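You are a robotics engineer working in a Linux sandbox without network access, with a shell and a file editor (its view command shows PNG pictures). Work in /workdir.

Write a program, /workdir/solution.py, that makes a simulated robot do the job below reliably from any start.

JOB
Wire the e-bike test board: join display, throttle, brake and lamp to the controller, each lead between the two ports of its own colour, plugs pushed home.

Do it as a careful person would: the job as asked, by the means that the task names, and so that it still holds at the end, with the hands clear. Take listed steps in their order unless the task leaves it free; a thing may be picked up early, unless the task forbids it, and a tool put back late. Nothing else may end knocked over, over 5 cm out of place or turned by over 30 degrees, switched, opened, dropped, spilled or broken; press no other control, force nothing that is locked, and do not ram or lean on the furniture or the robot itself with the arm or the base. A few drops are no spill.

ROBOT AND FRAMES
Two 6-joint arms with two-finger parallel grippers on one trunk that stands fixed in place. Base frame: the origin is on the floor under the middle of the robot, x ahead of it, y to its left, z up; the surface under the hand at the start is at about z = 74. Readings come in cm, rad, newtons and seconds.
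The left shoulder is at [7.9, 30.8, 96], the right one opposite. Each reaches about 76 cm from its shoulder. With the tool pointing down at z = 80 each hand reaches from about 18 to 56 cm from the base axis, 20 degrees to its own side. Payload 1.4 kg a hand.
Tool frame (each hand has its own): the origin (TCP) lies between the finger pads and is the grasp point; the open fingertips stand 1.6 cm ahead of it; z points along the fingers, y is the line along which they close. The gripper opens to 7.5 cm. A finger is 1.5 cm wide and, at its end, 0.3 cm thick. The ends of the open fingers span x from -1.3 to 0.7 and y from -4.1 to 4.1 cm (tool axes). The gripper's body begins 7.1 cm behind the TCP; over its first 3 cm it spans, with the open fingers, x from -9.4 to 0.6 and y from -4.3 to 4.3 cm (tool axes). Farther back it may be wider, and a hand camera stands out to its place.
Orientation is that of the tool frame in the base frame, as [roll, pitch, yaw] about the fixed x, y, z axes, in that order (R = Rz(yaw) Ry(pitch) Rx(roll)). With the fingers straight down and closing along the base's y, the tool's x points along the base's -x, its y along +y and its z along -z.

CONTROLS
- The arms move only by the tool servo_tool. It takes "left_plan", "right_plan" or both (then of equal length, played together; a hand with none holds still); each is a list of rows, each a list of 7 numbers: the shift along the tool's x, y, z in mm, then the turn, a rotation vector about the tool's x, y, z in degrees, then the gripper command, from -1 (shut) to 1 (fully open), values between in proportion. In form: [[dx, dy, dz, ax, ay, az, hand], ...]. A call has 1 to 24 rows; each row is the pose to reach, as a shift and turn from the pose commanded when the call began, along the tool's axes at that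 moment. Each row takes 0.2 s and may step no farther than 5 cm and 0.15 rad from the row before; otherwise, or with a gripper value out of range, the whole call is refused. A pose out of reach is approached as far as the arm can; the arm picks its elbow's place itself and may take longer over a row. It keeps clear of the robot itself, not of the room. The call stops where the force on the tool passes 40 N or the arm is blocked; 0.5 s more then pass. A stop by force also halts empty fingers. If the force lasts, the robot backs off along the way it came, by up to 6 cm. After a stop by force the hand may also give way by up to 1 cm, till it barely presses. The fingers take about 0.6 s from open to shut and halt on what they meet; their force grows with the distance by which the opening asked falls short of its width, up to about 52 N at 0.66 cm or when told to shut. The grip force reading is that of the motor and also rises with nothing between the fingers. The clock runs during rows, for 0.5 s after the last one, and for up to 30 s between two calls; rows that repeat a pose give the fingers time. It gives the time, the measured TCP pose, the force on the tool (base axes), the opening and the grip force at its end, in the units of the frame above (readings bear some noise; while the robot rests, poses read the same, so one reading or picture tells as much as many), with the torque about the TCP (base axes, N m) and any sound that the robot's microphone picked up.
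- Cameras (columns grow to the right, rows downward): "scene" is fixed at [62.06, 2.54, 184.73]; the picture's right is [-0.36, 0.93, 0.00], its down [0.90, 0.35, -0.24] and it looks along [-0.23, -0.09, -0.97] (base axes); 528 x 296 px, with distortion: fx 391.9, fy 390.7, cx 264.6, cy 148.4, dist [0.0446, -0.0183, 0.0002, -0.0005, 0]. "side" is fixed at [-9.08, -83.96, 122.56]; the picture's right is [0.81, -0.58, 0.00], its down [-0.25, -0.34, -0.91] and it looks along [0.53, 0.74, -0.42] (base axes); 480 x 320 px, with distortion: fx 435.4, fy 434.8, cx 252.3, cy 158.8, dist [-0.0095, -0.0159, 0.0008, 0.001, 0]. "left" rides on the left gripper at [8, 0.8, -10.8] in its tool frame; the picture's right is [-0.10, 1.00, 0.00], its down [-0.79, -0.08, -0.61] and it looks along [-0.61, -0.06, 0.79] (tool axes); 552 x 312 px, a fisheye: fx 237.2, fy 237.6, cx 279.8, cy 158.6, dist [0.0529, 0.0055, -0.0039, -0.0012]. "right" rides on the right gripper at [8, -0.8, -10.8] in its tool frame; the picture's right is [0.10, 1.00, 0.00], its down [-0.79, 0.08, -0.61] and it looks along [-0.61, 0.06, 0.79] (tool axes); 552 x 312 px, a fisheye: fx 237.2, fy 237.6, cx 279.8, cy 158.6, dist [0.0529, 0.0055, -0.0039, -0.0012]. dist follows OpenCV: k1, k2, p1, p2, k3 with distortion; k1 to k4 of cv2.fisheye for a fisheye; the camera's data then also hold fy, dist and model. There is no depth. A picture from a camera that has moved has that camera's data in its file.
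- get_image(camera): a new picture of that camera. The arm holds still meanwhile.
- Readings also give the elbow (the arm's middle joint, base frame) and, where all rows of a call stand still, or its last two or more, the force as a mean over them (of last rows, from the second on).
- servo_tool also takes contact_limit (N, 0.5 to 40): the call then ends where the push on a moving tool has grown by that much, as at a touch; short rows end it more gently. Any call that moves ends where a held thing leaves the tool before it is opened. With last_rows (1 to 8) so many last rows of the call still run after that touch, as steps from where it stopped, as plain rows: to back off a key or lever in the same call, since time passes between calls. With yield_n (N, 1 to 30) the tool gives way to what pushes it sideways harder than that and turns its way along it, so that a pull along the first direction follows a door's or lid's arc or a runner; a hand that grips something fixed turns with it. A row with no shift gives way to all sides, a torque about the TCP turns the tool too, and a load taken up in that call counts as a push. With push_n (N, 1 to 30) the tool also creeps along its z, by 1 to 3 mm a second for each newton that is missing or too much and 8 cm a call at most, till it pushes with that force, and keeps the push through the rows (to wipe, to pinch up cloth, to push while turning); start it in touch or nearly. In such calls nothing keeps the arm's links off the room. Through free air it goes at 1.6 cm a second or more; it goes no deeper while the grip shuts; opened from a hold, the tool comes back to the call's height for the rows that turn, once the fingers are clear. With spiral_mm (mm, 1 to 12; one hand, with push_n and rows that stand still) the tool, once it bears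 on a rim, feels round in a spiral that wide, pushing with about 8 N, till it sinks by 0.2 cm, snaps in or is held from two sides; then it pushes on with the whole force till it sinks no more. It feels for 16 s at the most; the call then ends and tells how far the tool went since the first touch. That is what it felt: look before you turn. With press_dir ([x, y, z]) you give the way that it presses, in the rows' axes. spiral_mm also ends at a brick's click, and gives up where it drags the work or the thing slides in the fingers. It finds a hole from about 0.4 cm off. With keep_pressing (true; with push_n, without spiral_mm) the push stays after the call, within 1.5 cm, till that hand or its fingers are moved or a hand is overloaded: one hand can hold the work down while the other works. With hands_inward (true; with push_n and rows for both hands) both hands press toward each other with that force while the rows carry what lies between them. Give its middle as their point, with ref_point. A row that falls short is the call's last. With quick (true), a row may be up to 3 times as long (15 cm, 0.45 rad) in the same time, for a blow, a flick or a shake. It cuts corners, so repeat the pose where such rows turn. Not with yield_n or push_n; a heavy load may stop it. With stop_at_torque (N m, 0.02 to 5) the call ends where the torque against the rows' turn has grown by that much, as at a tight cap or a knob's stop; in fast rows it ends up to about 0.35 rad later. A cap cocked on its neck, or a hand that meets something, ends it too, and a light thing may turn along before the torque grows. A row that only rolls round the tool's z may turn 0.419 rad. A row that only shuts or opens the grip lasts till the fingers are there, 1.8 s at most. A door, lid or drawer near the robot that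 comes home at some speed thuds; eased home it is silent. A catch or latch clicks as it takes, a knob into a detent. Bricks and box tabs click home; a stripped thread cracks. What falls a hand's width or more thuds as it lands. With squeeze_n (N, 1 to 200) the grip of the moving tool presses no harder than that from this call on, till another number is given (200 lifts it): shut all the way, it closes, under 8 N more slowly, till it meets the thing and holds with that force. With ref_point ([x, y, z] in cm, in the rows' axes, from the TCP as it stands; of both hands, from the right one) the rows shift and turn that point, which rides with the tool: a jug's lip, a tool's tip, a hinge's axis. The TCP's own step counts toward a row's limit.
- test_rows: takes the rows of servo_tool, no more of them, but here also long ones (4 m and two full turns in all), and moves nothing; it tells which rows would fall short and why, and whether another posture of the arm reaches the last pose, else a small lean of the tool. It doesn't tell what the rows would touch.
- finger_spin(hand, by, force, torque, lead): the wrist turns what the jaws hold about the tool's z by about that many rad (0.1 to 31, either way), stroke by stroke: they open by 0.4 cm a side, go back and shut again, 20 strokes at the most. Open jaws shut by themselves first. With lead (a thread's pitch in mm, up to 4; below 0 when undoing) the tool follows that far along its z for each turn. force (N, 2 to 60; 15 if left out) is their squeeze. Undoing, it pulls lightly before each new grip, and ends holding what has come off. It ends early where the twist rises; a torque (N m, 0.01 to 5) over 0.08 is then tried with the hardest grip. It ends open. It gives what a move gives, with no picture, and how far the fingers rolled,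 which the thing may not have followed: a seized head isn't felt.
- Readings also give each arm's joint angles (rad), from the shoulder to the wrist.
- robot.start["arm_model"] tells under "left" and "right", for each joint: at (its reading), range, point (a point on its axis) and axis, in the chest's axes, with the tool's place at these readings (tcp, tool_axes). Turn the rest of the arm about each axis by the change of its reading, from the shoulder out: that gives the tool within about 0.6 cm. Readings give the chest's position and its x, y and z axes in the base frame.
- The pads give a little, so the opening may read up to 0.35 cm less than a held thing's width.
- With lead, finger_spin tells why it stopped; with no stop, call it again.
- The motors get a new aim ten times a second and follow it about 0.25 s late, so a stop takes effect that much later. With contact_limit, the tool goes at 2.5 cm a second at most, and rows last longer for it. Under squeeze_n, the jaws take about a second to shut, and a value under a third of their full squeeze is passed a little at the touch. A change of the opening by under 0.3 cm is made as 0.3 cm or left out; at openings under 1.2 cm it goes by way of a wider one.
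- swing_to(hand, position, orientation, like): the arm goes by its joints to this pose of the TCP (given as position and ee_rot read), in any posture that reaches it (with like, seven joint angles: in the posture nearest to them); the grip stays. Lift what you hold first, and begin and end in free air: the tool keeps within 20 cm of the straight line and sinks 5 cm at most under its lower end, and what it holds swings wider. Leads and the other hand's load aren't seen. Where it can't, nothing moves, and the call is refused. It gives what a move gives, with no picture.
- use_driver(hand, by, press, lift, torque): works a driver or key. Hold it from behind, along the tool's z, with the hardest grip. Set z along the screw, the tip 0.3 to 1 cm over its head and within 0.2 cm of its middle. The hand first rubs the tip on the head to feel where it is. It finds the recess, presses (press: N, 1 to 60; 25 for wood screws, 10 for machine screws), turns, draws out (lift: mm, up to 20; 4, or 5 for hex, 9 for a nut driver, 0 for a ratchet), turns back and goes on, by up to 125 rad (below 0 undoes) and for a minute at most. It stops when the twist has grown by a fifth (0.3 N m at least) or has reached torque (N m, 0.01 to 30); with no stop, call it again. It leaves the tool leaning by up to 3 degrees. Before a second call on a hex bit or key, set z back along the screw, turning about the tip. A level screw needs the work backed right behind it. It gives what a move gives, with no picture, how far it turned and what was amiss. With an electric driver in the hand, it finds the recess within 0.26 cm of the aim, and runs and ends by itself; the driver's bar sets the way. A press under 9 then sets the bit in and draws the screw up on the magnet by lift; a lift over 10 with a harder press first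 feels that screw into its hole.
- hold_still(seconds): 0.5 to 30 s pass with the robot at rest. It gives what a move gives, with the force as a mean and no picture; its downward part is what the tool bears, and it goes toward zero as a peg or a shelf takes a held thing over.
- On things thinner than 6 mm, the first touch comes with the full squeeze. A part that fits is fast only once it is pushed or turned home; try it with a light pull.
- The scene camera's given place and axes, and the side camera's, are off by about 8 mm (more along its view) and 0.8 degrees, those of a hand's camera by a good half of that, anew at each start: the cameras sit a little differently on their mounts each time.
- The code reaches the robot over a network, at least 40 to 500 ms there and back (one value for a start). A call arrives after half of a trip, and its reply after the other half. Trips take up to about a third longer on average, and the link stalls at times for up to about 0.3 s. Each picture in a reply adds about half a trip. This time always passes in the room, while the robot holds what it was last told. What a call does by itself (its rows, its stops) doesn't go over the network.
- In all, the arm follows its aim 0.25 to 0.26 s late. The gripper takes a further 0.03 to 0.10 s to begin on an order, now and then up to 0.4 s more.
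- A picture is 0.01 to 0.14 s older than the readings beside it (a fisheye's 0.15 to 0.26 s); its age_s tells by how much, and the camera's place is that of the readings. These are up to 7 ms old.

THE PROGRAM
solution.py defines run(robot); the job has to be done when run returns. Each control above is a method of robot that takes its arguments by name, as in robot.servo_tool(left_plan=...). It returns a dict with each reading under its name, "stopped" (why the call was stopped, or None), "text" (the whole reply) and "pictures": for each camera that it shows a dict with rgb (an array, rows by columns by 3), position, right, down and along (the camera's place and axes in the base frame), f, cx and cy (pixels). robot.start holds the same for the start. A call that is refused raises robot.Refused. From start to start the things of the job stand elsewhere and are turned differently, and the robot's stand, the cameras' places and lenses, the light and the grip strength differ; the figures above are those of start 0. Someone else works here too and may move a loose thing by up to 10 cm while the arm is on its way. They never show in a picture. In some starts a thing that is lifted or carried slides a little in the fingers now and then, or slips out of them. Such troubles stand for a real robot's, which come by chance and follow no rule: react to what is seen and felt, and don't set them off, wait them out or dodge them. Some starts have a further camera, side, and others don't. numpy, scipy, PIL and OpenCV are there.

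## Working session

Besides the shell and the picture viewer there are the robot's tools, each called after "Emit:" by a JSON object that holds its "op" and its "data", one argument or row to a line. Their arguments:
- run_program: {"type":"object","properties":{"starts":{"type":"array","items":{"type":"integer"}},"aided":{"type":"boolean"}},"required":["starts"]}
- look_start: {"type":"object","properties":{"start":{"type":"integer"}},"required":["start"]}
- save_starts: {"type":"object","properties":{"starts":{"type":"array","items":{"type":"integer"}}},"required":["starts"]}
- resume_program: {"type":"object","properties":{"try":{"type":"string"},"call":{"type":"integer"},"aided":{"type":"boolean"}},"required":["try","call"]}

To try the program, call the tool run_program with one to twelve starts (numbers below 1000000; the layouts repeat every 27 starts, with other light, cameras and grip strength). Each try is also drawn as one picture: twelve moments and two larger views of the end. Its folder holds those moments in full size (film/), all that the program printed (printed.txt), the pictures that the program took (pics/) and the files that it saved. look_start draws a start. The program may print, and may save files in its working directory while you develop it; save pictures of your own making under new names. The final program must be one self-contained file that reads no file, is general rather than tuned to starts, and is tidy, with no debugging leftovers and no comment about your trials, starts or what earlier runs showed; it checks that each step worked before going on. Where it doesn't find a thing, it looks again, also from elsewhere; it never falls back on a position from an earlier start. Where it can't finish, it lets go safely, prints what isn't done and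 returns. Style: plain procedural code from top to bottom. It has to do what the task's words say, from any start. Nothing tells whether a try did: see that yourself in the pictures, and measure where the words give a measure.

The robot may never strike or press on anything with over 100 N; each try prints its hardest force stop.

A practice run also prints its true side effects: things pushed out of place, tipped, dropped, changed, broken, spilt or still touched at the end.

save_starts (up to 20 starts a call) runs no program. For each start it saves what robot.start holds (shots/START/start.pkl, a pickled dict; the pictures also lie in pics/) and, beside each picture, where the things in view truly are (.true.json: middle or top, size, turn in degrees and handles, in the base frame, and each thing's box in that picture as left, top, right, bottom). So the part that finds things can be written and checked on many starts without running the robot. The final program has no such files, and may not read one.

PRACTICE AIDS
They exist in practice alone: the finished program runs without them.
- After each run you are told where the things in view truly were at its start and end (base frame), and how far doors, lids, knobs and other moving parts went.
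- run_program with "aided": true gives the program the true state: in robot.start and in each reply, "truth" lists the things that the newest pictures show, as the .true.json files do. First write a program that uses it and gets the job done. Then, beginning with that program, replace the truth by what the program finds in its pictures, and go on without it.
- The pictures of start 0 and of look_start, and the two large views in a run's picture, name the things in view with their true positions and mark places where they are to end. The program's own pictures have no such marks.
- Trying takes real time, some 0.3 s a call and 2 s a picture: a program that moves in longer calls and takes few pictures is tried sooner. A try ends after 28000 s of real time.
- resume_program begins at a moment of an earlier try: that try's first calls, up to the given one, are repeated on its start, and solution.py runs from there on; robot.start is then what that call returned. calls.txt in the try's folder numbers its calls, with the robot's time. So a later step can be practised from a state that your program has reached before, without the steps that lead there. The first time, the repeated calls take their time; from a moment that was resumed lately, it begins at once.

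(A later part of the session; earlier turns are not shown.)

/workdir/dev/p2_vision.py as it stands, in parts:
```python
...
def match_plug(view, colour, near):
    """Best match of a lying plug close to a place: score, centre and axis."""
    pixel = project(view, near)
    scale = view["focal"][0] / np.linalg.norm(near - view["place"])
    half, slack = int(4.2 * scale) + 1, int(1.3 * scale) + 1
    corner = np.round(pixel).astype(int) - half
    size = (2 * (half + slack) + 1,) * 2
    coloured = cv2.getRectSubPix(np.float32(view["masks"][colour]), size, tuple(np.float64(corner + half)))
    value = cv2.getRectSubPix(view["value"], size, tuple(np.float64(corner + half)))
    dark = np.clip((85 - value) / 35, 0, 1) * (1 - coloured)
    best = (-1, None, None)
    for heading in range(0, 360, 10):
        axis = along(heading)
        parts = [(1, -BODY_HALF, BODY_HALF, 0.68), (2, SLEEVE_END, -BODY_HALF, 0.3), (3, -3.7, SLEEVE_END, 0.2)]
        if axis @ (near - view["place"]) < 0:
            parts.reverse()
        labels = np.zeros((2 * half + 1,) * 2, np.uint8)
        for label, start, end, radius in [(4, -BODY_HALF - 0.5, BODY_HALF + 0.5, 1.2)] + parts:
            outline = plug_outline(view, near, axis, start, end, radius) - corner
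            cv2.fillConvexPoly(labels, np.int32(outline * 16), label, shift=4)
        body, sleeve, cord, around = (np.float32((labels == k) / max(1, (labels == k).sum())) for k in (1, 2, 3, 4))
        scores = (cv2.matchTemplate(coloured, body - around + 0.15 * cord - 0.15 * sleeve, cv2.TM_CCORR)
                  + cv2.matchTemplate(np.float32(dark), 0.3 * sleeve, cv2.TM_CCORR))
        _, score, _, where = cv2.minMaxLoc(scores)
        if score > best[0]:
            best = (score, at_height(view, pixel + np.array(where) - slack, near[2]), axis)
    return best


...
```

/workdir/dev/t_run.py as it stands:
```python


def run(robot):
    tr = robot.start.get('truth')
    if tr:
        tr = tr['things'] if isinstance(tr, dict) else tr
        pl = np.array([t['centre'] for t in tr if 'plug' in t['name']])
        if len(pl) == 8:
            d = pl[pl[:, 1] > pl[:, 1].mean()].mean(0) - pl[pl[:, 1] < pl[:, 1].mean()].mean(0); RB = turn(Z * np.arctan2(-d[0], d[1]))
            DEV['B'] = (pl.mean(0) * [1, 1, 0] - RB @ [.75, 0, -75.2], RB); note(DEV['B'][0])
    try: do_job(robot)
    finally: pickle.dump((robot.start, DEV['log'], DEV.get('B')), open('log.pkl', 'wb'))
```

```bash
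cd /workdir; grep -v "cand\|  fit\|locate" $(ls -d runs/* | tail -1)/notes.txt | sed 's/np.float64//g; s/array//g' | cut -c1-200 | head -90
```

```text
[0 0] [38.9  -0.25 75.2 ]
[4 6] tips [214.75 123.75 342.75 135.25] [  6.88  -0.67 -10.08] [0.04]
[6 9] board 11 8 [38.63  0.52 75.31  0.01] 0.9636976703511948
[12 19] tips [224.12 144.25 349.12 132.75] [  7.53   0.36 -10.07] [0.09]
[14 22] board 9 8 [38.24 -0.74 75.27 -0.04] 0.32458634775937867
[18 30] === PORT 4
[22 39] take (43, (-12.0)) [ 4.08 18.46  0.75] [(([ 4.02, 18.47,  0.75]), ([0.01, 1.  , 0.  ]))] TRUE [ 3.98 18.4   0.7 ]-1.0/90 [-2.52 18.43  0.7 ]-1.0/90
[26 46] closed 1.36 [-0.66 -0.    1.31] tip z 0.09 [1.8, -0.9, -0.3]
[28 51]   held [-0.68 -0.05  1.29] 41.1 54 plug [2.   3.98 4.6 ] [1.   0.   0.02] TRUE [1.85 3.98 4.6 ]-90.0/89 [-4.71 18.    0.7 ]180.0/90
[28 51]   grip tilt 41.1 depth 0.69 pin [-3.95  0.28  1.66]
[32 61] holder [ -7.52 -18.29   0.  ] 20 share 1.00 [-1.81 -0.44 -0.58] [7.1, 0.6, 19.1]
[33 61]   held [-0.68 -0.05  1.29] 41.0 55 plug [2.   3.97 4.64] [ 1.   -0.    0.03] TRUE [1.85 3.98 4.6 ]-90.0/89 [-4.71 18.    0.7 ]180.0/90
[33 61]   grip tilt 41.0 depth 0.69 pin [-3.95  0.26  1.71]
[35 64]   held [-0.68 -0.05  1.29] 41.0 41 plug [4.38 3.88 3.05] [ 1.  0. -0.] TRUE [4.25 3.9  3.1 ]-90.0/88 [-4.71 18.    0.7 ]-179.0/90
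[35 64]   grip tilt 41.0 depth 0.68 pin [-1.57  0.17  0.05]
[36 66]   pin [-0.95  0.14  0.12]
[37 67]   pin [-0.76 -0.02 -0.07]
[38 69]   pin [-0.73  0.   -0.02]
[39 69]   held [-0.67 -0.05  1.29] 41.0 39 plug [5.27 3.74 2.97] [ 1.  0. -0.] TRUE [5.16 3.71 3.  ]-90.0/88 [-4.71 17.9   0.7 ]-178.0/90
[39 69]   grip tilt 41.0 depth 0.68 pin [-0.68  0.03 -0.03]
[40 71]   pin [-0.28 -0.02  0.16] [-1.7, 1.9, -0.6]
[41 72]   pin [ 0.15 -0.    0.06] [-0.6, 1.5, -0.5]
[42 74]   pin [0.22 0.02 0.03] [-1.6, 0.9, 0.7]
[43 74]   held [-0.67 -0.05  1.28] 41.0 40 plug [6.14 3.7  3.09] [ 1. -0. -0.] TRUE [5.96 3.72 3.1 ]-90.0/88 [-4.71 17.8   0.7 ]-176.0/90
[43 74]   grip tilt 41.0 depth 0.68 pin [ 0.19 -0.02  0.08]
[44 76] push 3 share 1.00 [0.43 0.09 0.07] [-8.7, 4.3, 1.8]
[45 76]   held [-0.67 -0.05  1.28] 41.0 40 plug [6.31 3.69 3.09] [ 1.  0. -0.] TRUE [6.16 3.73 3.1 ]-90.0/88 [-4.71 17.8   0.7 ]-176.0/90
[45 76]   grip tilt 41.0 depth 0.68 pin [ 0.36 -0.01  0.08]
[46 78] push 6 share 1.00 [0.49 0.   0.15] [-10.7, 3.4, 1.9]
[47 78]   held [-0.67 -0.05  1.28] 41.0 41 plug [6.37 3.68 3.09] [ 1.  0. -0.] TRUE [6.26 3.73 3.1 ]-90.0/88 [-4.71 17.8   0.7 ]-176.0/90
[47 78]   grip tilt 41.0 depth 0.68 pin [ 0.42 -0.02  0.09]
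[48 80] push 9 share 1.00 [0.65 0.09 0.12] [-12.6, 2.8, 0.2]
[49 80]   held [-0.67 -0.05  1.28] 41.0 43 plug [6.47 3.69 3.09] [1. 0. 0.] TRUE [6.36 3.73 3.1 ]-90.0/88 [-4.71 17.8   0.7 ]-176.0/90
[49 80]   grip tilt 41.0 depth 0.68 pin [ 0.52 -0.02  0.09]
[50 82] push 12 share 1.00 [0.86 0.07 0.13] [-14.7, 2.2, 0.7]
[51 82]   held [-0.67 -0.05  1.27] 41.0 41 plug [6.74 3.68 3.07] [1.   0.01 0.01] TRUE [6.66 3.63 3.1 ]-90.0/88 [-4.71 17.8   0.7 ]-175.0/90
[51 82]   grip tilt 41.0 depth 0.68 pin [ 0.79 -0.02  0.09]
[52 83] TEXT ['heard: snap']
[52 83] push 15 share 1.00 [ 1.1  -0.07  0.14] [-20.6, 3.5, 1.5]
[53 85] PUSHED 4 force 15 snapped True inside True
[60 100]   in port 4 None TRUE [6.86 3.73 3.1 ]-90.0/88 [-4.71 17.8   0.7 ]-174.0/90
[60 100] === PORT 4
[68 113] plan (0, 0) [-4.5  18.8   0.75] 70 cost -2.8 [(0, 0), (-12, 0), (12, 180), (0, 180), (-12, 180), (25, 180)]
[70 120] take (0, 0) [-4.65 17.8   0.75] [(([-4.69, 17.81,  0.75]), ([-0.11,  0.99,  0.  ]))] TRUE [6.86 3.73 3.1 ]-90.0/88 [-4.71 17.8   0.7 ]-174.0/90
[74 126] closed 1.29 [-0.16 -0.    0.75] tip z -0.09 [-0.5, -0.1, 0.9]
[76 131] === PORT 4
[85 148] plan (0, 0) [-4.   18.69  0.75] 70 cost -3.1 [(0, 0), (-12, 0), (12, 180), (0, 180), (-12, 180), (25, 180)]
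[87 154] take (0, 0) [-4.07 18.69  0.75] [(([-4.08, 18.63,  0.94]), ([-0.11,  0.98, -0.14]))] TRUE [6.86 3.73 3.1 ]-90.0/88 [-4.12 18.61  0.7 ]-174.0/90
[91 161] closed 1.29 [-0.16 -0.    0.71] tip z 0.09 [0.1, 1.1, 0.0]
[93 166] === PORT 4
[102 182] plan (12, 0) [-4.   18.79  0.75] 70 cost -3.1 [(12, 0), (0, 0), (-12, 0), (12, 180), (0, 180), (-12, 180), (25, 180)]
[104 189] take (12, 0) [-3.86 18.79  0.75] [(([-3.88, 18.76,  0.75]), ([-0.08,  1.  ,  0.  ]))] TRUE [6.86 3.73 3.1 ]-90.0/88 [-3.92 18.71  0.7 ]-176.0/90
[108 196] closed 1.29 [-0.41 -0.    0.89] tip z -0.03 [1.4, 0.2, 0.0]
```

```bash
cd /workdir && ls && ls runs | tail -5 && wc -l dev/p1_core.py dev/p2_vision.py dev/p3_job.py dev/t_run.py && cat dev/b.sh && cat dev/p1_core.py
```

```text
__pycache__
dev
pics
runs
shots
solution.py
start0
v
018_start12
018_start3
019_start3
020_start12
021_start12
  284 dev/p1_core.py
  435 dev/p2_vision.py
  414 dev/p3_job.py
   12 dev/t_run.py
 1145 total
cd /workdir/dev; cat p1_core.py p2_vision.py p3_job.py t_run.py > ../solution.py; python3 -m py_compile ../solution.py
"""Wire the e-bike test board: every lead goes between the two ports of its own colour.

The hand cameras do all the measuring.  The coloured ports are the landmarks from which each arm learns
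where its hand truly is; plugs are found by fitting their outline.  Lengths are in cm, angles in rad unless
a name says otherwise.  Most poses are in the board frame: origin in the middle of the board's top, x toward
the ports, y to the left, z up.
"""
import cv2
import numpy as np
from scipy.ndimage import map_coordinates
from scipy.spatial import cKDTree
from scipy.spatial.transform import Rotation

X, Y, Z = np.eye(3)

# ---- the board and its parts
BOARD_TOP = 75.2
BOARD_HALF = np.array([16.5, 45.0])
BOARD_THICKNESS = 1.2
FACE_X, BOX_TOP = 8.55, 6.0                 # the boxes that carry the ports
PARTS_X, PARTS_TOP = 11.2, 14.6             # the parts that stand on them
PORT_RADIUS = 1.3
PORT_COLOURS = ["blue", "red", "blue", "red", "yellow", "green", "yellow", "green"]
PORTS = np.array([[FACE_X, y, 3.0] for y in (-34.6, -22.6, -11.13, -3.71, 3.71, 11.13, 22.6, 34.6)])
LEADS = {"display": (5, 7), "throttle": (4, 6), "brake": (3, 1), "lamp": (2, 0)}    # controller's port, own port
LEAD_SPAN = 29.0                            # farthest that a lead's two ends are taken apart

# ---- a plug, along its axis from the middle of its coloured body
BODY_HALF = 1.6
BODY_RADII = [0.75, 0.72, 0.65, 0.64, 0.66, 0.72, 0.75]
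PLUG_RADIUS = 0.75
PIN_END = 2.6
SLEEVE_END = -2.6

# ---- the robot
JOINTS = [0, 1, 3, 4, 5, 6]
STIFFNESS = np.array([80.0, 80.0, 80.0, 10.0, 10.0, 10.0])      # N m per rad
FRICTION_LAG = np.radians([[0.55, 1.1, 0.55, 1.1, 0.85, 0.8], [-0.55, -1.25, -1.0, -1.05, -0.8, -0.85]])
FULL_GAP = 7.5
FINGERTIP = np.array([0.0, 0.0, 1.6])
BEAM_X, BEAM_TOP = 19.0, 86.0               # the robot's own body, in the base frame, with a margin
PLUG_TILT = 43                              # degrees; a steeper hand would meet the boxes when plugging in
GRIP_BACK = 0.3                             # fingertips this far behind the middle of a plug
PLUG_GAP = (1.1, 1.55)                      # opening that reads as one plug and nothing else

# Errors that each arm learns: board x, y, z, turn; joint zeros; hand shift and turn; a passing shift and turn.
BOARD, ZEROS, OFFSET, PASSING = slice(0, 4), slice(4, 10), slice(10, 16), slice(16, 22)
SPREAD = np.r_[20, 20, 0.4, 0.3, [0.015] * 3, [0.025] * 3, [0.4] * 3, [0.015] * 3, [0.1] * 3, [0.005] * 3]

CHROMA = {"red": (1, -0.5, -0.5), "yellow": (0.5, 0.5, -1), "green": (-0.7, 1, -0.3), "blue": (-0.6, -0.4, 1)}
ANGLES = np.linspace(0, 2 * np.pi, 32, endpoint=False)
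RING = np.stack([0 * ANGLES, np.cos(ANGLES), np.sin(ANGLES)], 1)
#dev{
import pickle, time
np.set_printoptions(precision=2, suppress=True, linewidth=200)
DEV = dict(log=[], n=0, truth=None, file=None, t=0)
def note(*a):
    if DEV['file'] is None: DEV['file'] = open('notes.txt', 'w')
    print('[%d %.0f]' % (DEV['n'], DEV['t']), *a, file=DEV['file'], flush=True)
def record(kind, arm, r, **k):
    DEV['n'] += 1
    DEV['t'] = r.get('time_s', DEV['t'])
    if r.get('truth'): DEV['truth'] = r['truth']
    extra = [l for l in r.get('text', '').split('\n') if l.strip() and not l.startswith(('left_', 'right_', 'chest', 'time_s', 'left joints allow', 'right joints allow', 'stops so far'))]
    if extra and kind != 'pic': note('TEXT', extra)
    DEV['log'].append(dict(kind=kind, n=DEV['n'], hand=arm['name'], r={a: b for a, b in r.items() if a != 'pictures'}, **k))
def truth_plugs(arm, colour):
    tr = DEV['truth']
    if not tr: return ''
    tr = tr['things'] if isinstance(tr, dict) else tr
    if 'B' not in DEV: return ''
    B, RB = DEV['B']
    return 'TRUE ' + ' '.join(str(RB.T @ (np.array(t['centre']) - B)) + '%s/%s' % (t.get('yaw'), t.get('tilt')) for t in tr if t['name'] == colour + ' plug')
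#dev}


# ======================================================================== geometry

def unit(v):
    return v / np.linalg.norm(v, axis=-1, keepdims=True)


def turn(vector):
    """Rotation matrix of a rotation vector."""
    return cv2.Rodrigues(np.asarray(vector, float))[0]


def turn_vector(matrix):
    return Rotation.from_matrix(matrix).as_rotvec()


def attitude(heading_deg, tilt_deg):
    """Hand facing a heading, its fingers tilted forward from straight down."""
    return turn(Z * np.radians(heading_deg)) @ turn(-Y * np.radians(tilt_deg)) @ np.diag([-1.0, 1.0, -1.0])


def heading_of(axis):
    return np.degrees(np.arctan2(axis[1], axis[0]))


def along(heading_deg):
    return turn(Z * np.radians(heading_deg)) @ X


def across(axis):
    """Two unit vectors square to an axis and to each other."""
    first = unit(np.cross(Y if abs(axis[1]) < 0.8 else X, axis))
    return first, np.cross(axis, first)


def refine(residuals, size, prior, rounds=6):
    """Robust Gauss-Newton from zero.  Residuals are in standard deviations; prior is an information matrix."""
    x = np.zeros(size)
    for _ in range(rounds):
        r = residuals(x)
        slopes = np.stack([(residuals(x + 1e-4 * step) - r) / 1e-4 for step in np.eye(size)], 1)
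        weights = 1 / (1 + (r / max(1.0, 2 * np.median(np.abs(r)))) ** 2)
        information = slopes.T @ (slopes * weights[:, None]) + prior
        x = x - np.linalg.solve(information, slopes.T @ (weights * r) + prior @ x)
    return x, information, residuals(x)


# ======================================================================== arms

def new_arm(robot, name):
    model = robot.start["arm_model"][name]
    chest = np.array(robot.start["chest position"])
    arm = {
        "robot": robot, "name": name, "side": 1 if name == "left" else -1,
        "zero": np.array(model["at"])[JOINTS], "limits": np.array(model["range"])[JOINTS].T,
        "points": np.array(model["point"])[JOINTS] + chest, "axes": unit(np.array(model["axis"])[JOINTS]),
        "tcp": model["tcp"] + chest, "tool": Rotation.from_matrix(np.array(model["tool_axes"]).T).as_matrix(),
        "joints": np.array(model["at"])[JOINTS], "aim": np.array(model["at"])[JOINTS],
        "lag": FRICTION_LAG.copy(), "opening": FULL_GAP, "gap": FULL_GAP, "reply": robot.start, "adrift": True,
        "errors": np.zeros(22), "covariance": np.diag(SPREAD ** 2), "last_look": np.array(model["at"])[JOINTS],
    }
    picture = robot.start["pictures"][name]
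    place, axes, _ = chain(arm, arm["joints"])
    camera_axes = Rotation.from_matrix(np.array([picture["right"], picture["down"], picture["along"]]).T)
    arm["camera_place"] = axes.T @ (picture["position"] - place)
    arm["camera_axes"] = axes.T @ camera_axes.as_matrix()
    return arm


def chain(arm, joints):
    """TCP place, tool axes and Jacobian in the base frame, for an arm without errors."""
    axes, shift, points, pivots = np.eye(3), np.zeros(3), [], []
    for point, pivot, angle in zip(arm["points"], arm["axes"], joints - arm["zero"]):
        points.append(axes @ point + shift)
        pivots.append(axes @ pivot)
        step = turn(pivot * angle)
        shift = shift + axes @ (point - step @ point)
        axes = axes @ step
    place, pivots = axes @ arm["tcp"] + shift, np.array(pivots)
    return place, axes @ arm["tool"], np.vstack([np.cross(pivots, place - np.array(points)).T, pivots.T])


def hand_pose(arm, joints=None, errors=None):
    """True place and axes of the hand in the board frame."""
    joints = arm["joints"] if joints is None else joints
    errors = arm["errors"] if errors is None else errors
    place, axes, _ = chain(arm, joints + errors[ZEROS])
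    offset, board = errors[OFFSET] + errors[PASSING], turn(Z * errors[3])
    return board.T @ (place + axes @ offset[:3] - errors[:3]), board.T @ axes @ turn(offset[3:])


def joints_for(arm, place, axes, joints):
    """Joint readings that bring the hand nearest to a pose in the board frame, and what is left over."""
    errors = arm["errors"]
    offset, board = errors[OFFSET] + errors[PASSING], turn(Z * errors[3])
    axes = board @ axes @ turn(-offset[3:])
    place = board @ place + errors[:3] - axes @ offset[:3]
    scale = np.array([1, 1, 1, 20, 20, 20.0])
    low, high = arm["limits"][0] + 0.03, arm["limits"][1] - 0.03
    low[2] = 0.3
    for _ in range(30):
        reached, turned, jacobian = chain(arm, joints + errors[ZEROS])
        miss = np.r_[place - reached, turn_vector(axes @ turned.T)] * scale
        if np.linalg.norm(miss) < 0.003:
            break
        jacobian = jacobian * scale[:, None]
        step = np.linalg.solve(jacobian.T @ jacobian + 0.5 * np.eye(6), jacobian.T @ miss)
        joints = np.clip(joints + step * min(1, 0.3 / np.abs(step).max()), low, high)
    return joints, np.linalg.norm(miss)


def apart(arm, joints, other):
    """Distance and angle between the hand's poses at two sets of joint angles."""
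    (place, axes, _), (other_place, other_axes, _) = chain(arm, joints), chain(arm, other)
    return np.linalg.norm(other_place - place), np.linalg.norm(turn_vector(axes.T @ other_axes))


def send(arm, aims):
    """Play a list of joint aims as servo rows.  Returns whether all of them were played."""
    poses = [arm["aim"]]
    for aim in aims:
        parts, last = 1, poses[-1]
        while True:
            steps = [last + (aim - last) * k / parts for k in range(parts + 1)]
            if all(np.all(np.array(apart(arm, *pair)) < [4.6, 0.14]) for pair in zip(steps, steps[1:])):
                break
            parts += 1
        poses += steps[1:]
    name, grip = arm["name"], float(np.clip(2 * arm["opening"] / FULL_GAP - 1, -1, 1))
    for first in range(1, len(poses), 24):
        start, start_axes, _ = chain(arm, arm["aim"])
        rows = []
        for aim in poses[first:first + 24]:
            place, axes, _ = chain(arm, aim)
            row = np.r_[start_axes.T @ (place - start) * 10, np.degrees(turn_vector(start_axes.T @ axes)), grip]
            rows.append(row.tolist())
        reply = arm["robot"].servo_tool(**{name + "_plan": rows})
        take_readings(arm, reply)
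        record('move', arm, reply, aim=aim)  #dev
        arm["adrift"] |= bool(reply["stopped"]) or "out of reach" in reply["text"]
        arm["aim"] = arm["joints"].copy() if reply["stopped"] else aim
        if reply["stopped"]:
            return False
    return True


def swing(arm, joints):
    """Go by the joints through free air.  After this the aim is known exactly again."""
    place, axes, _ = chain(arm, joints)
    try:
        reply = arm["robot"].swing_to(hand=arm["name"], position=place.tolist(), like=np.insert(joints, 2, 0).tolist(),
                                      orientation=Rotation.from_matrix(axes).as_euler("xyz").tolist())
    except arm["robot"].Refused:
        note('swing refused')  #dev
        return
    take_readings(arm, reply)
    record('swing', arm, reply, aim=joints)  #dev
    arm["adrift"] = bool(reply["stopped"])
    arm["aim"] = arm["joints"].copy() if reply["stopped"] else joints


def take_readings(arm, reply):
    arm["reply"] = reply
    arm["joints"] = np.array(reply[arm["name"] + "_joint angles"])[JOINTS]
    arm["gap"] = reply[arm["name"] + "_finger_gap"]


def move(arm, *poses, step=3.0, learn=True):
    """Go through poses (place, axes) in straight lines.

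    Friction makes every joint stop short of its aim, so each is aimed ahead by its lag in the way that it
    turns.  At the end the aims go back to the middle of that play, where nothing creeps.
    """
    joints, aims, way = arm["joints"], [], np.zeros(6)
    place, axes = hand_pose(arm)
    for next_place, next_axes in poses:
        rotation = turn_vector(next_axes @ axes.T)
        parts = int(max(np.linalg.norm(next_place - place) / step, np.linalg.norm(rotation) / 0.1)) + 1
        for share in np.arange(1, parts + 1) / parts:
            target, _ = joints_for(arm, place + (next_place - place) * share, turn(rotation * share) @ axes, joints)
            way = np.where(np.abs(target - joints) > 0.0012, np.sign(target - joints), way)
            joints = target
            aims.append(joints + np.where(way == 0, arm["lag"].mean(0), np.where(way > 0, *arm["lag"])))
        place, axes = next_place, next_axes
    if not send(arm, aims + [aims[-1]] * 2 + [joints + arm["lag"].mean(0)]):
        return False
    if learn and not arm["adrift"]:
        short = np.clip(joints - arm["joints"], -0.01, 0.01)
        arm["lag"] += 0.5 * short * np.array([way > 0, way < 0])
    if np.linalg.norm(hand_pose(arm)[0] - place) >= 2: note('FELL SHORT', arm['name'], hand_pose(arm)[0], place)  #dev
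    return np.linalg.norm(hand_pose(arm)[0] - place) < 2


def set_opening(arm, opening):
    arm["opening"] = opening
    return send(arm, [arm["aim"]] * 4)


def spring(arm, joints, force, point):
    """How far to aim past some joint angles so that a point of the hand bears on the work with a force."""
    _, axes, jacobian = chain(arm, joints)
    force = turn(Z * arm["errors"][3]) @ force
    return jacobian.T @ np.r_[force, np.cross(axes @ point, force)] / 100 / STIFFNESS


def bearable(arm, joints, offset):
    """The share of an aim's offset that the arm keeps up without counting as blocked."""
    distance, angle = apart(arm, joints, joints + offset)
    return min(1, 17 / distance, 0.58 / angle)
```

```bash
cd /workdir && cat dev/p2_vision.py
```

```text
# ======================================================================== pictures

def make_view(picture):
    """A picture with its colours balanced on the grey things in it, and a mask for each lead colour."""
    rgb = picture["rgb"].astype(np.float32)
    top = rgb.max(2)
    grey = (top > 70) & (top < 245) & (top - rgb.min(2) < 0.3 * top)
    grey[len(grey) // 2:] = False
    if grey.sum() > 500:
        rgb = rgb * (140 / np.median(rgb[grey], axis=0))
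    hue, saturation, value = cv2.split(cv2.cvtColor(cv2.GaussianBlur(rgb, (0, 0), 0.5), cv2.COLOR_RGB2HSV))
    strong = saturation * value
    masks = {
        "red": ((hue < 14) | (hue > 335)) & (saturation > 0.45) & (strong > 35),
        "yellow": (hue > 36) & (hue < 64) & (saturation > 0.42) & (strong > 45),
        "green": (hue > 78) & (hue < 175) & (saturation > 0.35) & (strong > 22),
        "blue": (hue > 205) & (hue < 255) & (saturation > 0.35) & (strong > 32),
    }
    return {"rgb": rgb, "value": value, "masks": masks, "focal": np.array([picture["f"], picture["fy"]]),
            "centre": np.array([picture["cx"], picture["cy"]]), "dist": np.array(picture["dist"][:4])}


def aim_view(view, arm, errors=None):
    """Put the camera's pose in the board frame into a view."""
    view["hand"] = place, axes = hand_pose(arm, errors=errors)
    view["place"], view["axes"] = place + axes @ arm["camera_place"], axes @ arm["camera_axes"]


def snapshot(arm):
    reply = arm["robot"].get_image(camera=arm["name"])
    view = make_view(reply["pictures"][arm["name"]])
    aim_view(view, arm)
    record('pic', arm, reply, state={k: np.copy(arm[k]) for k in ('joints', 'errors', 'covariance', 'camera_place', 'camera_axes', 'last_look', 'gap')})  #dev
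    return view


def stretch(view, angle):
    """Fisheye distortion factor at an angle off the camera's axis."""
    return np.polyval(np.r_[view["dist"][::-1], 1], angle * angle)


def project(view, points):
    local = (np.asarray(points) - view["place"]) @ view["axes"]
    radius = np.hypot(local[..., 0], local[..., 1]) + 1e-9
    angle = np.minimum(np.arctan2(radius, local[..., 2]), 1.6)
    return local[..., :2] * (angle * stretch(view, angle) / radius)[..., None] * view["focal"] + view["centre"]


def rays(view, pixels):
    flat = (np.asarray(pixels, float) - view["centre"]) / view["focal"]
    radius = np.linalg.norm(flat, axis=-1) + 1e-9
    angle = radius
    for _ in range(8):
        angle = radius / stretch(view, angle)
    return np.concatenate([flat * (np.sin(angle) / radius)[..., None], np.cos(angle)[..., None]], -1) @ view["axes"].T


def at_height(view, pixels, height):
    ray = rays(view, pixels)
    return view["place"] + ray * ((height - view["place"][2]) / np.minimum(ray[..., 2], -1e-3))[..., None]


def in_picture(view, pixel, border):
    return np.all((pixel > border) & (pixel < np.array(view["value"].shape[::-1]) - border), axis=-1)


def sample(image, pixels):
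    return map_coordinates(np.asarray(image, np.float32), [pixels[..., 1], pixels[..., 0]], order=1)


def sharpen_edges(view, colour, pixels, normals):
    """How far along each outward normal the colour falls off, to a fraction of a pixel."""
    steps = np.arange(-3, 3.1, 0.5)
    chroma = sample(view["rgb"] @ np.float32(CHROMA[colour]), pixels[:, None] + steps[:, None] * normals[:, None])
    fall = chroma[:, :-2] - chroma[:, 2:]
    weights = np.maximum(fall - 0.4 * fall.max(1, keepdims=True), 0) + 1e-9
    return weights @ steps[1:-1] / weights.sum(1)


def behind_fingers(view, gap, points, margin=0.15):
    """Which points the hand's own fingers may hide."""
    place, axes = view["hand"]
    camera = axes.T @ (view["place"] - place)
    toward = (points - view["place"]) @ axes
    hidden = np.zeros(len(points), bool)
    for depth in (0.3, -0.3):
        share = (depth - camera[0]) / np.minimum(toward[:, 0], -1e-6)
        _, y, z = (camera + share[:, None] * toward).T
        back, out = FINGERTIP[2] - z, np.abs(y) - gap / 2
        hidden |= (share < 1) & (back > -margin) & (out > -margin) & (out < 0.3 + margin + 0.5 * back)
    return hidden


def plug_distance(origin, directions, centre, axis):
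    """For each ray: its angular distance outside a plug's body, and the nearest point's place on the axis."""
    reach = directions @ (centre - origin)
    points = origin - centre + (reach[:, None] + np.linspace(-2, 2, 41))[..., None] * directions[:, None]
    station = points @ axis
    radius = np.sqrt(np.maximum((points * points).sum(-1) - station ** 2, 0))
    rounding = 0.15
    side = radius - np.interp(station, np.linspace(-BODY_HALF, BODY_HALF, 7), BODY_RADII) + rounding
    end = np.abs(station) - BODY_HALF + rounding
    distance = np.hypot(np.maximum(side, 0), np.maximum(end, 0)) + np.minimum(np.maximum(side, end), 0) - rounding
    nearest = np.arange(len(directions)), distance.argmin(1)
    return distance[nearest] / np.abs(reach), station[nearest]


def seated_plug(port):
    return PORTS[port] - X * BODY_HALF, X


# ======================================================================== where the hand is

def measure_fingertips(arm, view):
    """Correct the camera's place on the hand from the two open fingertips.  Needs a light background."""
    place, axes = view["hand"]
    tips = []
    for side in (-1, 1):
        column, row = project(view, place + axes @ (FINGERTIP + Y * side * arm["gap"] / 2)).astype(int)
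        left, top = column - 35, row - 30
        window = view["value"][top:top + 65, left:left + 70]
        light, dark = np.median(window[:12]), np.percentile(window[-10:], 15)
        if light < 95 or dark > 0.6 * light:
            return False
        fine = cv2.resize(window, None, fx=4, fy=4, interpolation=cv2.INTER_LINEAR) < (light + dark) / 2
        coloured = np.any([mask[top:top + 65, left:left + 70] for mask in view["masks"].values()], axis=0)
        fine &= ~np.kron(coloured, np.ones((4, 4), bool))
        _, labels = cv2.connectedComponents(cv2.morphologyEx(np.uint8(fine), cv2.MORPH_OPEN, np.ones((5, 5))))
        finger = labels == np.bincount(labels[-1][labels[-1] > 0], minlength=1).argmax()
        apex = finger.any(1).argmax()
        if not 12 < apex < 200 or not 25 < finger[apex + 40].sum() < 90:
            return False
        inner = [np.flatnonzero(line)[-1 if side < 0 else 0] - side / 2 for line in finger[apex + 16:apex + 44]]
        tips.append([left + (np.median(inner) - 1.5) / 4, top + (apex - 2) / 4])
    first, second = rays(view, tips) @ axes
    ranges, miss = np.linalg.lstsq(np.c_[-first, second], Y * arm["gap"], rcond=None)[:2]
    camera = FINGERTIP - (ranges[0] * first + ranges[1] * second) / 2
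    note('tips', np.array(tips).ravel(), camera, np.sqrt(miss))  #dev
    if miss[0] > 0.3 ** 2 or np.linalg.norm(camera - arm["camera_place"]) > 3.5:
        return False
    arm["camera_place"] = camera
    return True


def update_errors(arm, view, residuals):
    """Fit the arm's errors to residuals of the view.  Returns the fit's covariance and the residuals left."""
    start = arm["errors"]

    def moved(change):
        aim_view(view, arm, start + change)
        return residuals()

    change, information, left = refine(moved, len(start), np.linalg.inv(arm["covariance"]), rounds=4)
    return start + change, np.linalg.inv(information), left


def find_board(arm, view):
    """First fix on the board: match round coloured spots on a dark ground with the row of ports."""
    spots = []
    for colour, mask in view["masks"].items():
        for outline in cv2.findContours(np.uint8(mask), cv2.RETR_EXTERNAL, cv2.CHAIN_APPROX_NONE)[0]:
            if len(outline) < 12:
                continue
            pixel, size, _ = cv2.fitEllipse(outline)
            around = sample(view["value"], pixel + RING[:, 1:] * (0.5 * max(size) + 2.5))
            if cv2.contourArea(outline) > 0.68 * size[0] * size[1] > 15 and np.median(around) < 85:
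                spots.append((colour, np.array(pixel), at_height(view, pixel, BOARD_TOP + PORTS[0, 2])))
    pairs = [(spot, port) for spot in spots for port in range(8) if PORT_COLOURS[port] == spot[0]]
    best, best_score, board = [], 0, None
    for low, low_port in pairs:
        for high, high_port in pairs:
            span, true_span = high[2] - low[2], PORTS[high_port, 1] - PORTS[low_port, 1]
            if true_span < 10 or span[1] <= 0 or abs(np.linalg.norm(span) / true_span - 1) > 0.3:
                continue
            angle = np.arctan2(-span[0], span[1])
            expected = low[2] + np.outer(PORTS[:, 1] - PORTS[low_port, 1], span / true_span)
            misses = [np.linalg.norm(spot[2] - expected[port]) for spot, port in pairs]
            score = sum(max(0, 1 - (miss / 2.5) ** 2) for miss in misses)
            if score > best_score:
                best, best_score = [pair for pair, miss in zip(pairs, misses) if miss < 2.5], score
                board = np.r_[(low[2] - turn(Z * angle) @ PORTS[low_port])[:2], BOARD_TOP, angle]
    if len(best) < 5:
        return False
    before = arm["errors"]
    arm["errors"] = np.r_[board, before[4:]]
    pixels, ports = np.array([spot[1] for spot, _ in best]), PORTS[[port for _, port in best]]
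    errors, _, left = update_errors(arm, view, lambda: (project(view, ports) - pixels).ravel())
    note('board', len(spots), len(best), errors[:4], np.abs(left).max())  #dev
    arm["errors"] = errors if np.median(np.abs(left)) < 1.5 else before
    return arm["errors"] is errors


def port_rim(view, port, gap, plugs, search):
    """Rim pixels of one port near where it is expected, with their normals and places; None if not seen."""
    centre, colour = PORTS[port], PORT_COLOURS[port]
    middle = project(view, centre)
    if unit(centre - view["place"])[0] < 0.25 or not in_picture(view, middle, 10):
        return None
    rim = centre + RING * PORT_RADIUS
    seen = ~behind_fingers(view, gap, rim)
    for plug in plugs:
        seen &= plug_distance(view["place"], unit(rim - view["place"]), *plug)[0] * view["focal"][0] > 2.5
    if seen.sum() < 9:
        return None
    edge = project(view, rim)
    tangents = np.roll(edge, -1, 0) - np.roll(edge, 1, 0)
    normals = unit(np.stack([tangents[:, 1], -tangents[:, 0]], 1))
    normals *= np.sign(((edge - middle) * normals).sum(1))[:, None]
    rim, edge, normals = rim[seen], edge[seen], normals[seen]
    shifts = np.mgrid[-search:search + 1, -search:search + 1].reshape(2, -1).T
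    mask = view["masks"][colour]
    inside, outside = edge - 1.8 * normals + shifts[:, None], edge + 2.4 * normals + shifts[:, None]
    fits = sample(mask, inside) * (1 - sample(mask, outside)) * (sample(view["value"], outside) < 110)
    scores = fits.mean(1)
    if scores.max() < 0.55:
        return None
    weights = np.maximum(scores - scores.max() + 0.08, 0)
    edge = edge + weights @ shifts / weights.sum()
    offsets = sharpen_edges(view, colour, edge, normals)
    good = (fits[scores.argmax()] > 0.4) & (np.abs(offsets) < 1.7)
    if good.sum() < 8:
        return None
    return (edge + offsets[:, None] * normals)[good], normals[good], rim[good]


def locate_hand(arm, view, plugs, held=None):
    """Improve the arm's errors from the ports in a view.  Returns how many ports it went by."""
    keep = np.ones(22)
    keep[PASSING] = np.exp(-0.05 - np.linalg.norm(arm["joints"] - arm["last_look"]) / 0.6)
    arm["errors"] = arm["errors"] * keep
    arm["covariance"] = arm["covariance"] * np.outer(keep, keep) + np.diag(SPREAD ** 2 * (1 - keep ** 2))
    arm["last_look"] = arm["joints"]
    aim_view(view, arm)
    result, count = None, 0
    for search in (7, 18, 2):
        if search == 18 and result:
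            continue
        in_hand = [(view["hand"][0] + view["hand"][1] @ held[0], view["hand"][1] @ held[1])] if held else []
        found = [port_rim(view, port, arm["gap"], plugs + in_hand, search) for port in range(8)]
        found = [rim for rim in found if rim]
        if not found:
            continue
        pixels, normals, points = (np.concatenate(part) for part in zip(*found))
        errors, covariance, left = update_errors(
            arm, view, lambda: ((project(view, points) - pixels) * normals).sum(1) / 0.7)
        if np.median(np.abs(left)) < 1:
            result, count = (errors, covariance), len(found)
    before = hand_pose(arm)  #dev
    if result:
        arm["errors"], arm["covariance"] = result
    aim_view(view, arm)
    note('locate', count, 'shift', view['hand'][0] - before[0], np.degrees(turn_vector(view['hand'][1] @ before[1].T)), 'res %.2f' % np.median(np.abs(left)) if count else '')  #dev
    return count


# ======================================================================== finding plugs

def plug_outline(view, centre, axis, start, end, radius):
    """Convex outline in the picture of a round piece of a plug."""
    first, second = across(axis)
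    circle = radius * (np.outer(RING[::2, 1], first) + np.outer(RING[::2, 2], second))
    points = np.vstack([centre + axis * start + circle, centre + axis * end + circle])
    return cv2.convexHull(np.float32(project(view, points)))[:, 0]


def match_plug(view, colour, near):
    """Best match of a lying plug close to a place: score, centre and axis."""
    pixel = project(view, near)
    scale = view["focal"][0] / np.linalg.norm(near - view["place"])
    half, slack = int(4.2 * scale) + 1, int(1.3 * scale) + 1
    corner = np.round(pixel).astype(int) - half
    size = (2 * (half + slack) + 1,) * 2
    coloured = cv2.getRectSubPix(np.float32(view["masks"][colour]), size, tuple(np.float64(corner + half)))
    value = cv2.getRectSubPix(view["value"], size, tuple(np.float64(corner + half)))
    dark = np.clip((85 - value) / 35, 0, 1) * (1 - coloured)
    best = (-1, None, None)
    for heading in range(0, 360, 10):
        axis = along(heading)
        parts = [(1, -BODY_HALF, BODY_HALF, 0.68), (2, SLEEVE_END, -BODY_HALF, 0.3), (3, -3.7, SLEEVE_END, 0.2)]
        if axis @ (near - view["place"]) < 0:
            parts.reverse()
        labels = np.zeros((2 * half + 1,) * 2, np.uint8)
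        for label, start, end, radius in [(4, -BODY_HALF - 0.5, BODY_HALF + 0.5, 1.2)] + parts:
            outline = plug_outline(view, near, axis, start, end, radius) - corner
            cv2.fillConvexPoly(labels, np.int32(outline * 16), label, shift=4)
        body, sleeve, cord, around = (np.float32((labels == k) / max(1, (labels == k).sum())) for k in (1, 2, 3, 4))
        scores = (cv2.matchTemplate(coloured, body - around + 0.15 * cord - 0.15 * sleeve, cv2.TM_CCORR)
                  + cv2.matchTemplate(np.float32(dark), 0.3 * sleeve, cv2.TM_CCORR))
        _, score, _, where = cv2.minMaxLoc(scores)
        if score > best[0]:
            best = (score, at_height(view, pixel + np.array(where) - slack, near[2]), axis)
    return best


def fit_plug(view, colour, centre, axis, spread, usable=None):
    """Fit a plug's outline to the edges of its colour.

    spread holds how far it may shift along three axes and lean along the last two; usable picks edge points
    by their rays and their stations on the axis.  Returns centre, axis and the number of points that fit.
    """
    mask, origin, focal = view["masks"][colour], view["place"], view["focal"][0]
    outlines = cv2.findContours(np.uint8(mask), cv2.RETR_LIST, cv2.CHAIN_APPROX_NONE)[0]
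    pixels = np.vstack([outline[:, 0] for outline in outlines] + [np.zeros((0, 2), int)])
    reach = 3.2 * focal / np.linalg.norm(centre - origin)
    pixels = pixels[np.linalg.norm(pixels - project(view, centre), axis=1) < reach]
    down, right = np.gradient(cv2.GaussianBlur(np.float32(mask), (0, 0), 1.3))
    normals = -np.stack([right[pixels[:, 1], pixels[:, 0]], down[pixels[:, 1], pixels[:, 0]]], 1)
    clear = np.linalg.norm(normals, axis=1) > 0.1
    if clear.sum() < 12:
        return centre, axis, 0
    pixels, normals = pixels[clear], unit(normals[clear])
    pixels = pixels + (0.5 + sharpen_edges(view, colour, pixels + 0.5 * normals, normals))[:, None] * normals
    directions, outward = rays(view, pixels), rays(view, pixels + normals)
    frame, shift_spread, lean_spread = spread
    prior = np.diag(1 / np.r_[shift_spread, lean_spread] ** 2)
    x, fitting = np.zeros(5), 0

    def pose(x):
        return centre + frame @ x[:3], unit(axis + frame[:, 1:] @ x[3:])

    for gate in (6, 3, 2):
        distance, station = plug_distance(origin, directions, *pose(x))
        rise = (plug_distance(origin, outward, *pose(x))[0] - distance) * focal
        chosen = (np.abs(distance) * focal < gate) & (rise > 0.75)
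        if usable:
            chosen &= usable(directions, station)
        if chosen.sum() < 12:
            return centre, axis, 0
        x, _, left = refine(lambda x: plug_distance(origin, directions[chosen], *pose(x))[0] * focal / 0.6, 5, prior, 8)
        fitting = int((np.abs(left) < 1.3).sum())
    return (*pose(x), fitting)


def plug_frame(axis):
    side = unit(np.cross(Z, axis))
    return np.stack([axis, side, np.cross(axis, side)], 1)


def ground(place):
    """Height of what lies under a place: the board, or the table beside it."""
    return 0.0 if np.all(np.abs(place[:2]) < BOARD_HALF) else -BOARD_THICKNESS


def lying_plug(view, colour, centre, axis):
    """Exact centre and axis of a plug that rests about there, or None.

    Its cord may hold its back up; that can be measured only from close by and in line with it.
    """
    sight = centre - view["place"]
    in_line = np.linalg.norm(sight) < 23 and abs(along(heading_of(sight)) @ along(heading_of(axis))) > 0.8
    for _ in range(2 if in_line else 1):
        spread = plug_frame(axis), [1, 1, 0.15], [0.3, 0.15 if in_line else 0.01]
        centre, axis, count = fit_plug(view, colour, centre, axis, spread)
        note('  fit', centre, '%.1f' % heading_of(axis), 'pitch %.1f' % np.degrees(np.arcsin(axis[2])), count, '%.1f' % (count * np.linalg.norm(sight) / view["focal"][0]))  #dev
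        if count < 3.5 * view["focal"][0] / np.linalg.norm(sight):
            return None
        axis = axis if abs(axis[2]) > 0.13 else along(heading_of(axis))
        height = PLUG_RADIUS * np.hypot(*axis[:2]) + 1.45 * abs(axis[2])
        centre = at_height(view, project(view, centre), ground(centre) + height)
    return centre, axis


def lying_plugs(view, colour, seated):
    """Loose plugs of a colour, the clearest first, as (centre, axis)."""
    thickness = cv2.distanceTransform(np.uint8(view["masks"][colour]), cv2.DIST_L2, 5)
    rows, columns = np.nonzero((thickness > 2) & (thickness >= cv2.dilate(thickness, np.ones((5, 5)))))
    pixels = np.stack([columns, rows], 1)
    directions, places = rays(view, pixels), at_height(view, pixels, PLUG_RADIUS)
    radii = thickness[rows, columns] * np.linalg.norm(places - view["place"], axis=1) / view["focal"][0]
    likely = (radii > 0.36) & (radii < 1.3) & np.all(np.abs(places[:, :2]) < BOARD_HALF + 8, axis=1)
    likely &= (places[:, 0] < FACE_X - 0.3) | (np.abs(places[:, 1]) > PORTS[-1, 1] + 4)
    for port in PORTS:
        likely &= np.linalg.norm(np.cross(directions, port - view["place"]), axis=1) > PORT_RADIUS
    for plug in seated:
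        likely &= plug_distance(view["place"], directions, *plug)[0] > 0.01
    tried, found = [], []
    for near in places[likely][np.argsort(-radii[likely])]:
        if len(tried) == 8 or any(np.linalg.norm(near - other) < 1.3 for other in tried):
            continue
        tried.append(near)
        score, centre, axis = match_plug(view, colour, near)
        note('  cand', near, 'score %.2f' % score, centre, '%.0f' % heading_of(axis))  #dev
        if score > 0.65:
            found.append((score, centre, axis))
    plugs = []
    for _, centre, axis in sorted(found, key=lambda match: -match[0]):
        if all(np.linalg.norm(centre - other) > 1.4 for other, _ in plugs):
            plugs += filter(None, [lying_plug(view, colour, centre, axis)])
    return plugs[:2]


def held_plug(view, colour, held, whole):
    """Where a plug now sits in the hand, as (centre, axis) in the hand's axes; None if it is not about there.

    Unless the whole plug is to be used, only its back counts: its front cannot be told from the port behind it.
    """
    place, axes = view["hand"]
    centre, axis, side = place + axes @ held[0], axes @ held[1], axes[:, 1]

    def usable(directions, stations):
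        points = view["place"] + directions * (directions @ (centre - view["place"]) + stations)[:, None]
        return (stations < -0.9) | (whole & (np.abs((points - place) @ side) < 0.5))

    frame = np.stack([axis, side, np.cross(axis, side)], 1)
    spread = frame, [0.01, 0.3, 0.4], [0.01, 0.05 if whole else 0.003]
    centre, axis, count = fit_plug(view, colour, centre, axis, spread, usable)
    note('  held', axes.T @ (centre - place), '%.1f' % np.degrees(np.arctan2(*(axes.T @ axis * [-1, 1, 1])[[2, 0]])), count, 'plug', centre, axis, truth_plugs(None, colour))  #dev
    return (axes.T @ (centre - place), axes.T @ axis) if count >= 18 else None


def plug_in_port(view, port):
    """How far a plug stands out from home in a port; None where the port is empty."""
    colour, (home, axis) = PORT_COLOURS[port], seated_plug(port)
    best = None
    for gap in (0.0, 0.5, 1.0):
        centre, _, count = fit_plug(view, colour, home - X * gap, axis, (np.eye(3), [1, 0.1, 0.03], [0.01, 0.01]),
                                    lambda _, stations: stations < -0.5)
        if count >= 14 and (best is None or count > best[0]):
            best = count, home[0] - centre[0]
    note('  in port', port, best, truth_plugs(None, colour))  #dev


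def free_room(view, points, but=None):
    """Distance from points on the board to the nearest lead or plug, but for those near one plug."""
    clutter = [np.full((1, 2), 1e3)]
    for colour, mask in view["masks"].items():
        places = at_height(view, np.argwhere(mask)[:, ::-1], 0.3)[:, :2]
        if but and but[0] == colour:
            places = places[np.linalg.norm(places - but[1][:2], axis=1) > 5]
        clutter.append(places)
    room = cKDTree(np.vstack(clutter)).query(points[..., :2])[0]
    return room * in_picture(view, project(view, points), 12)
```

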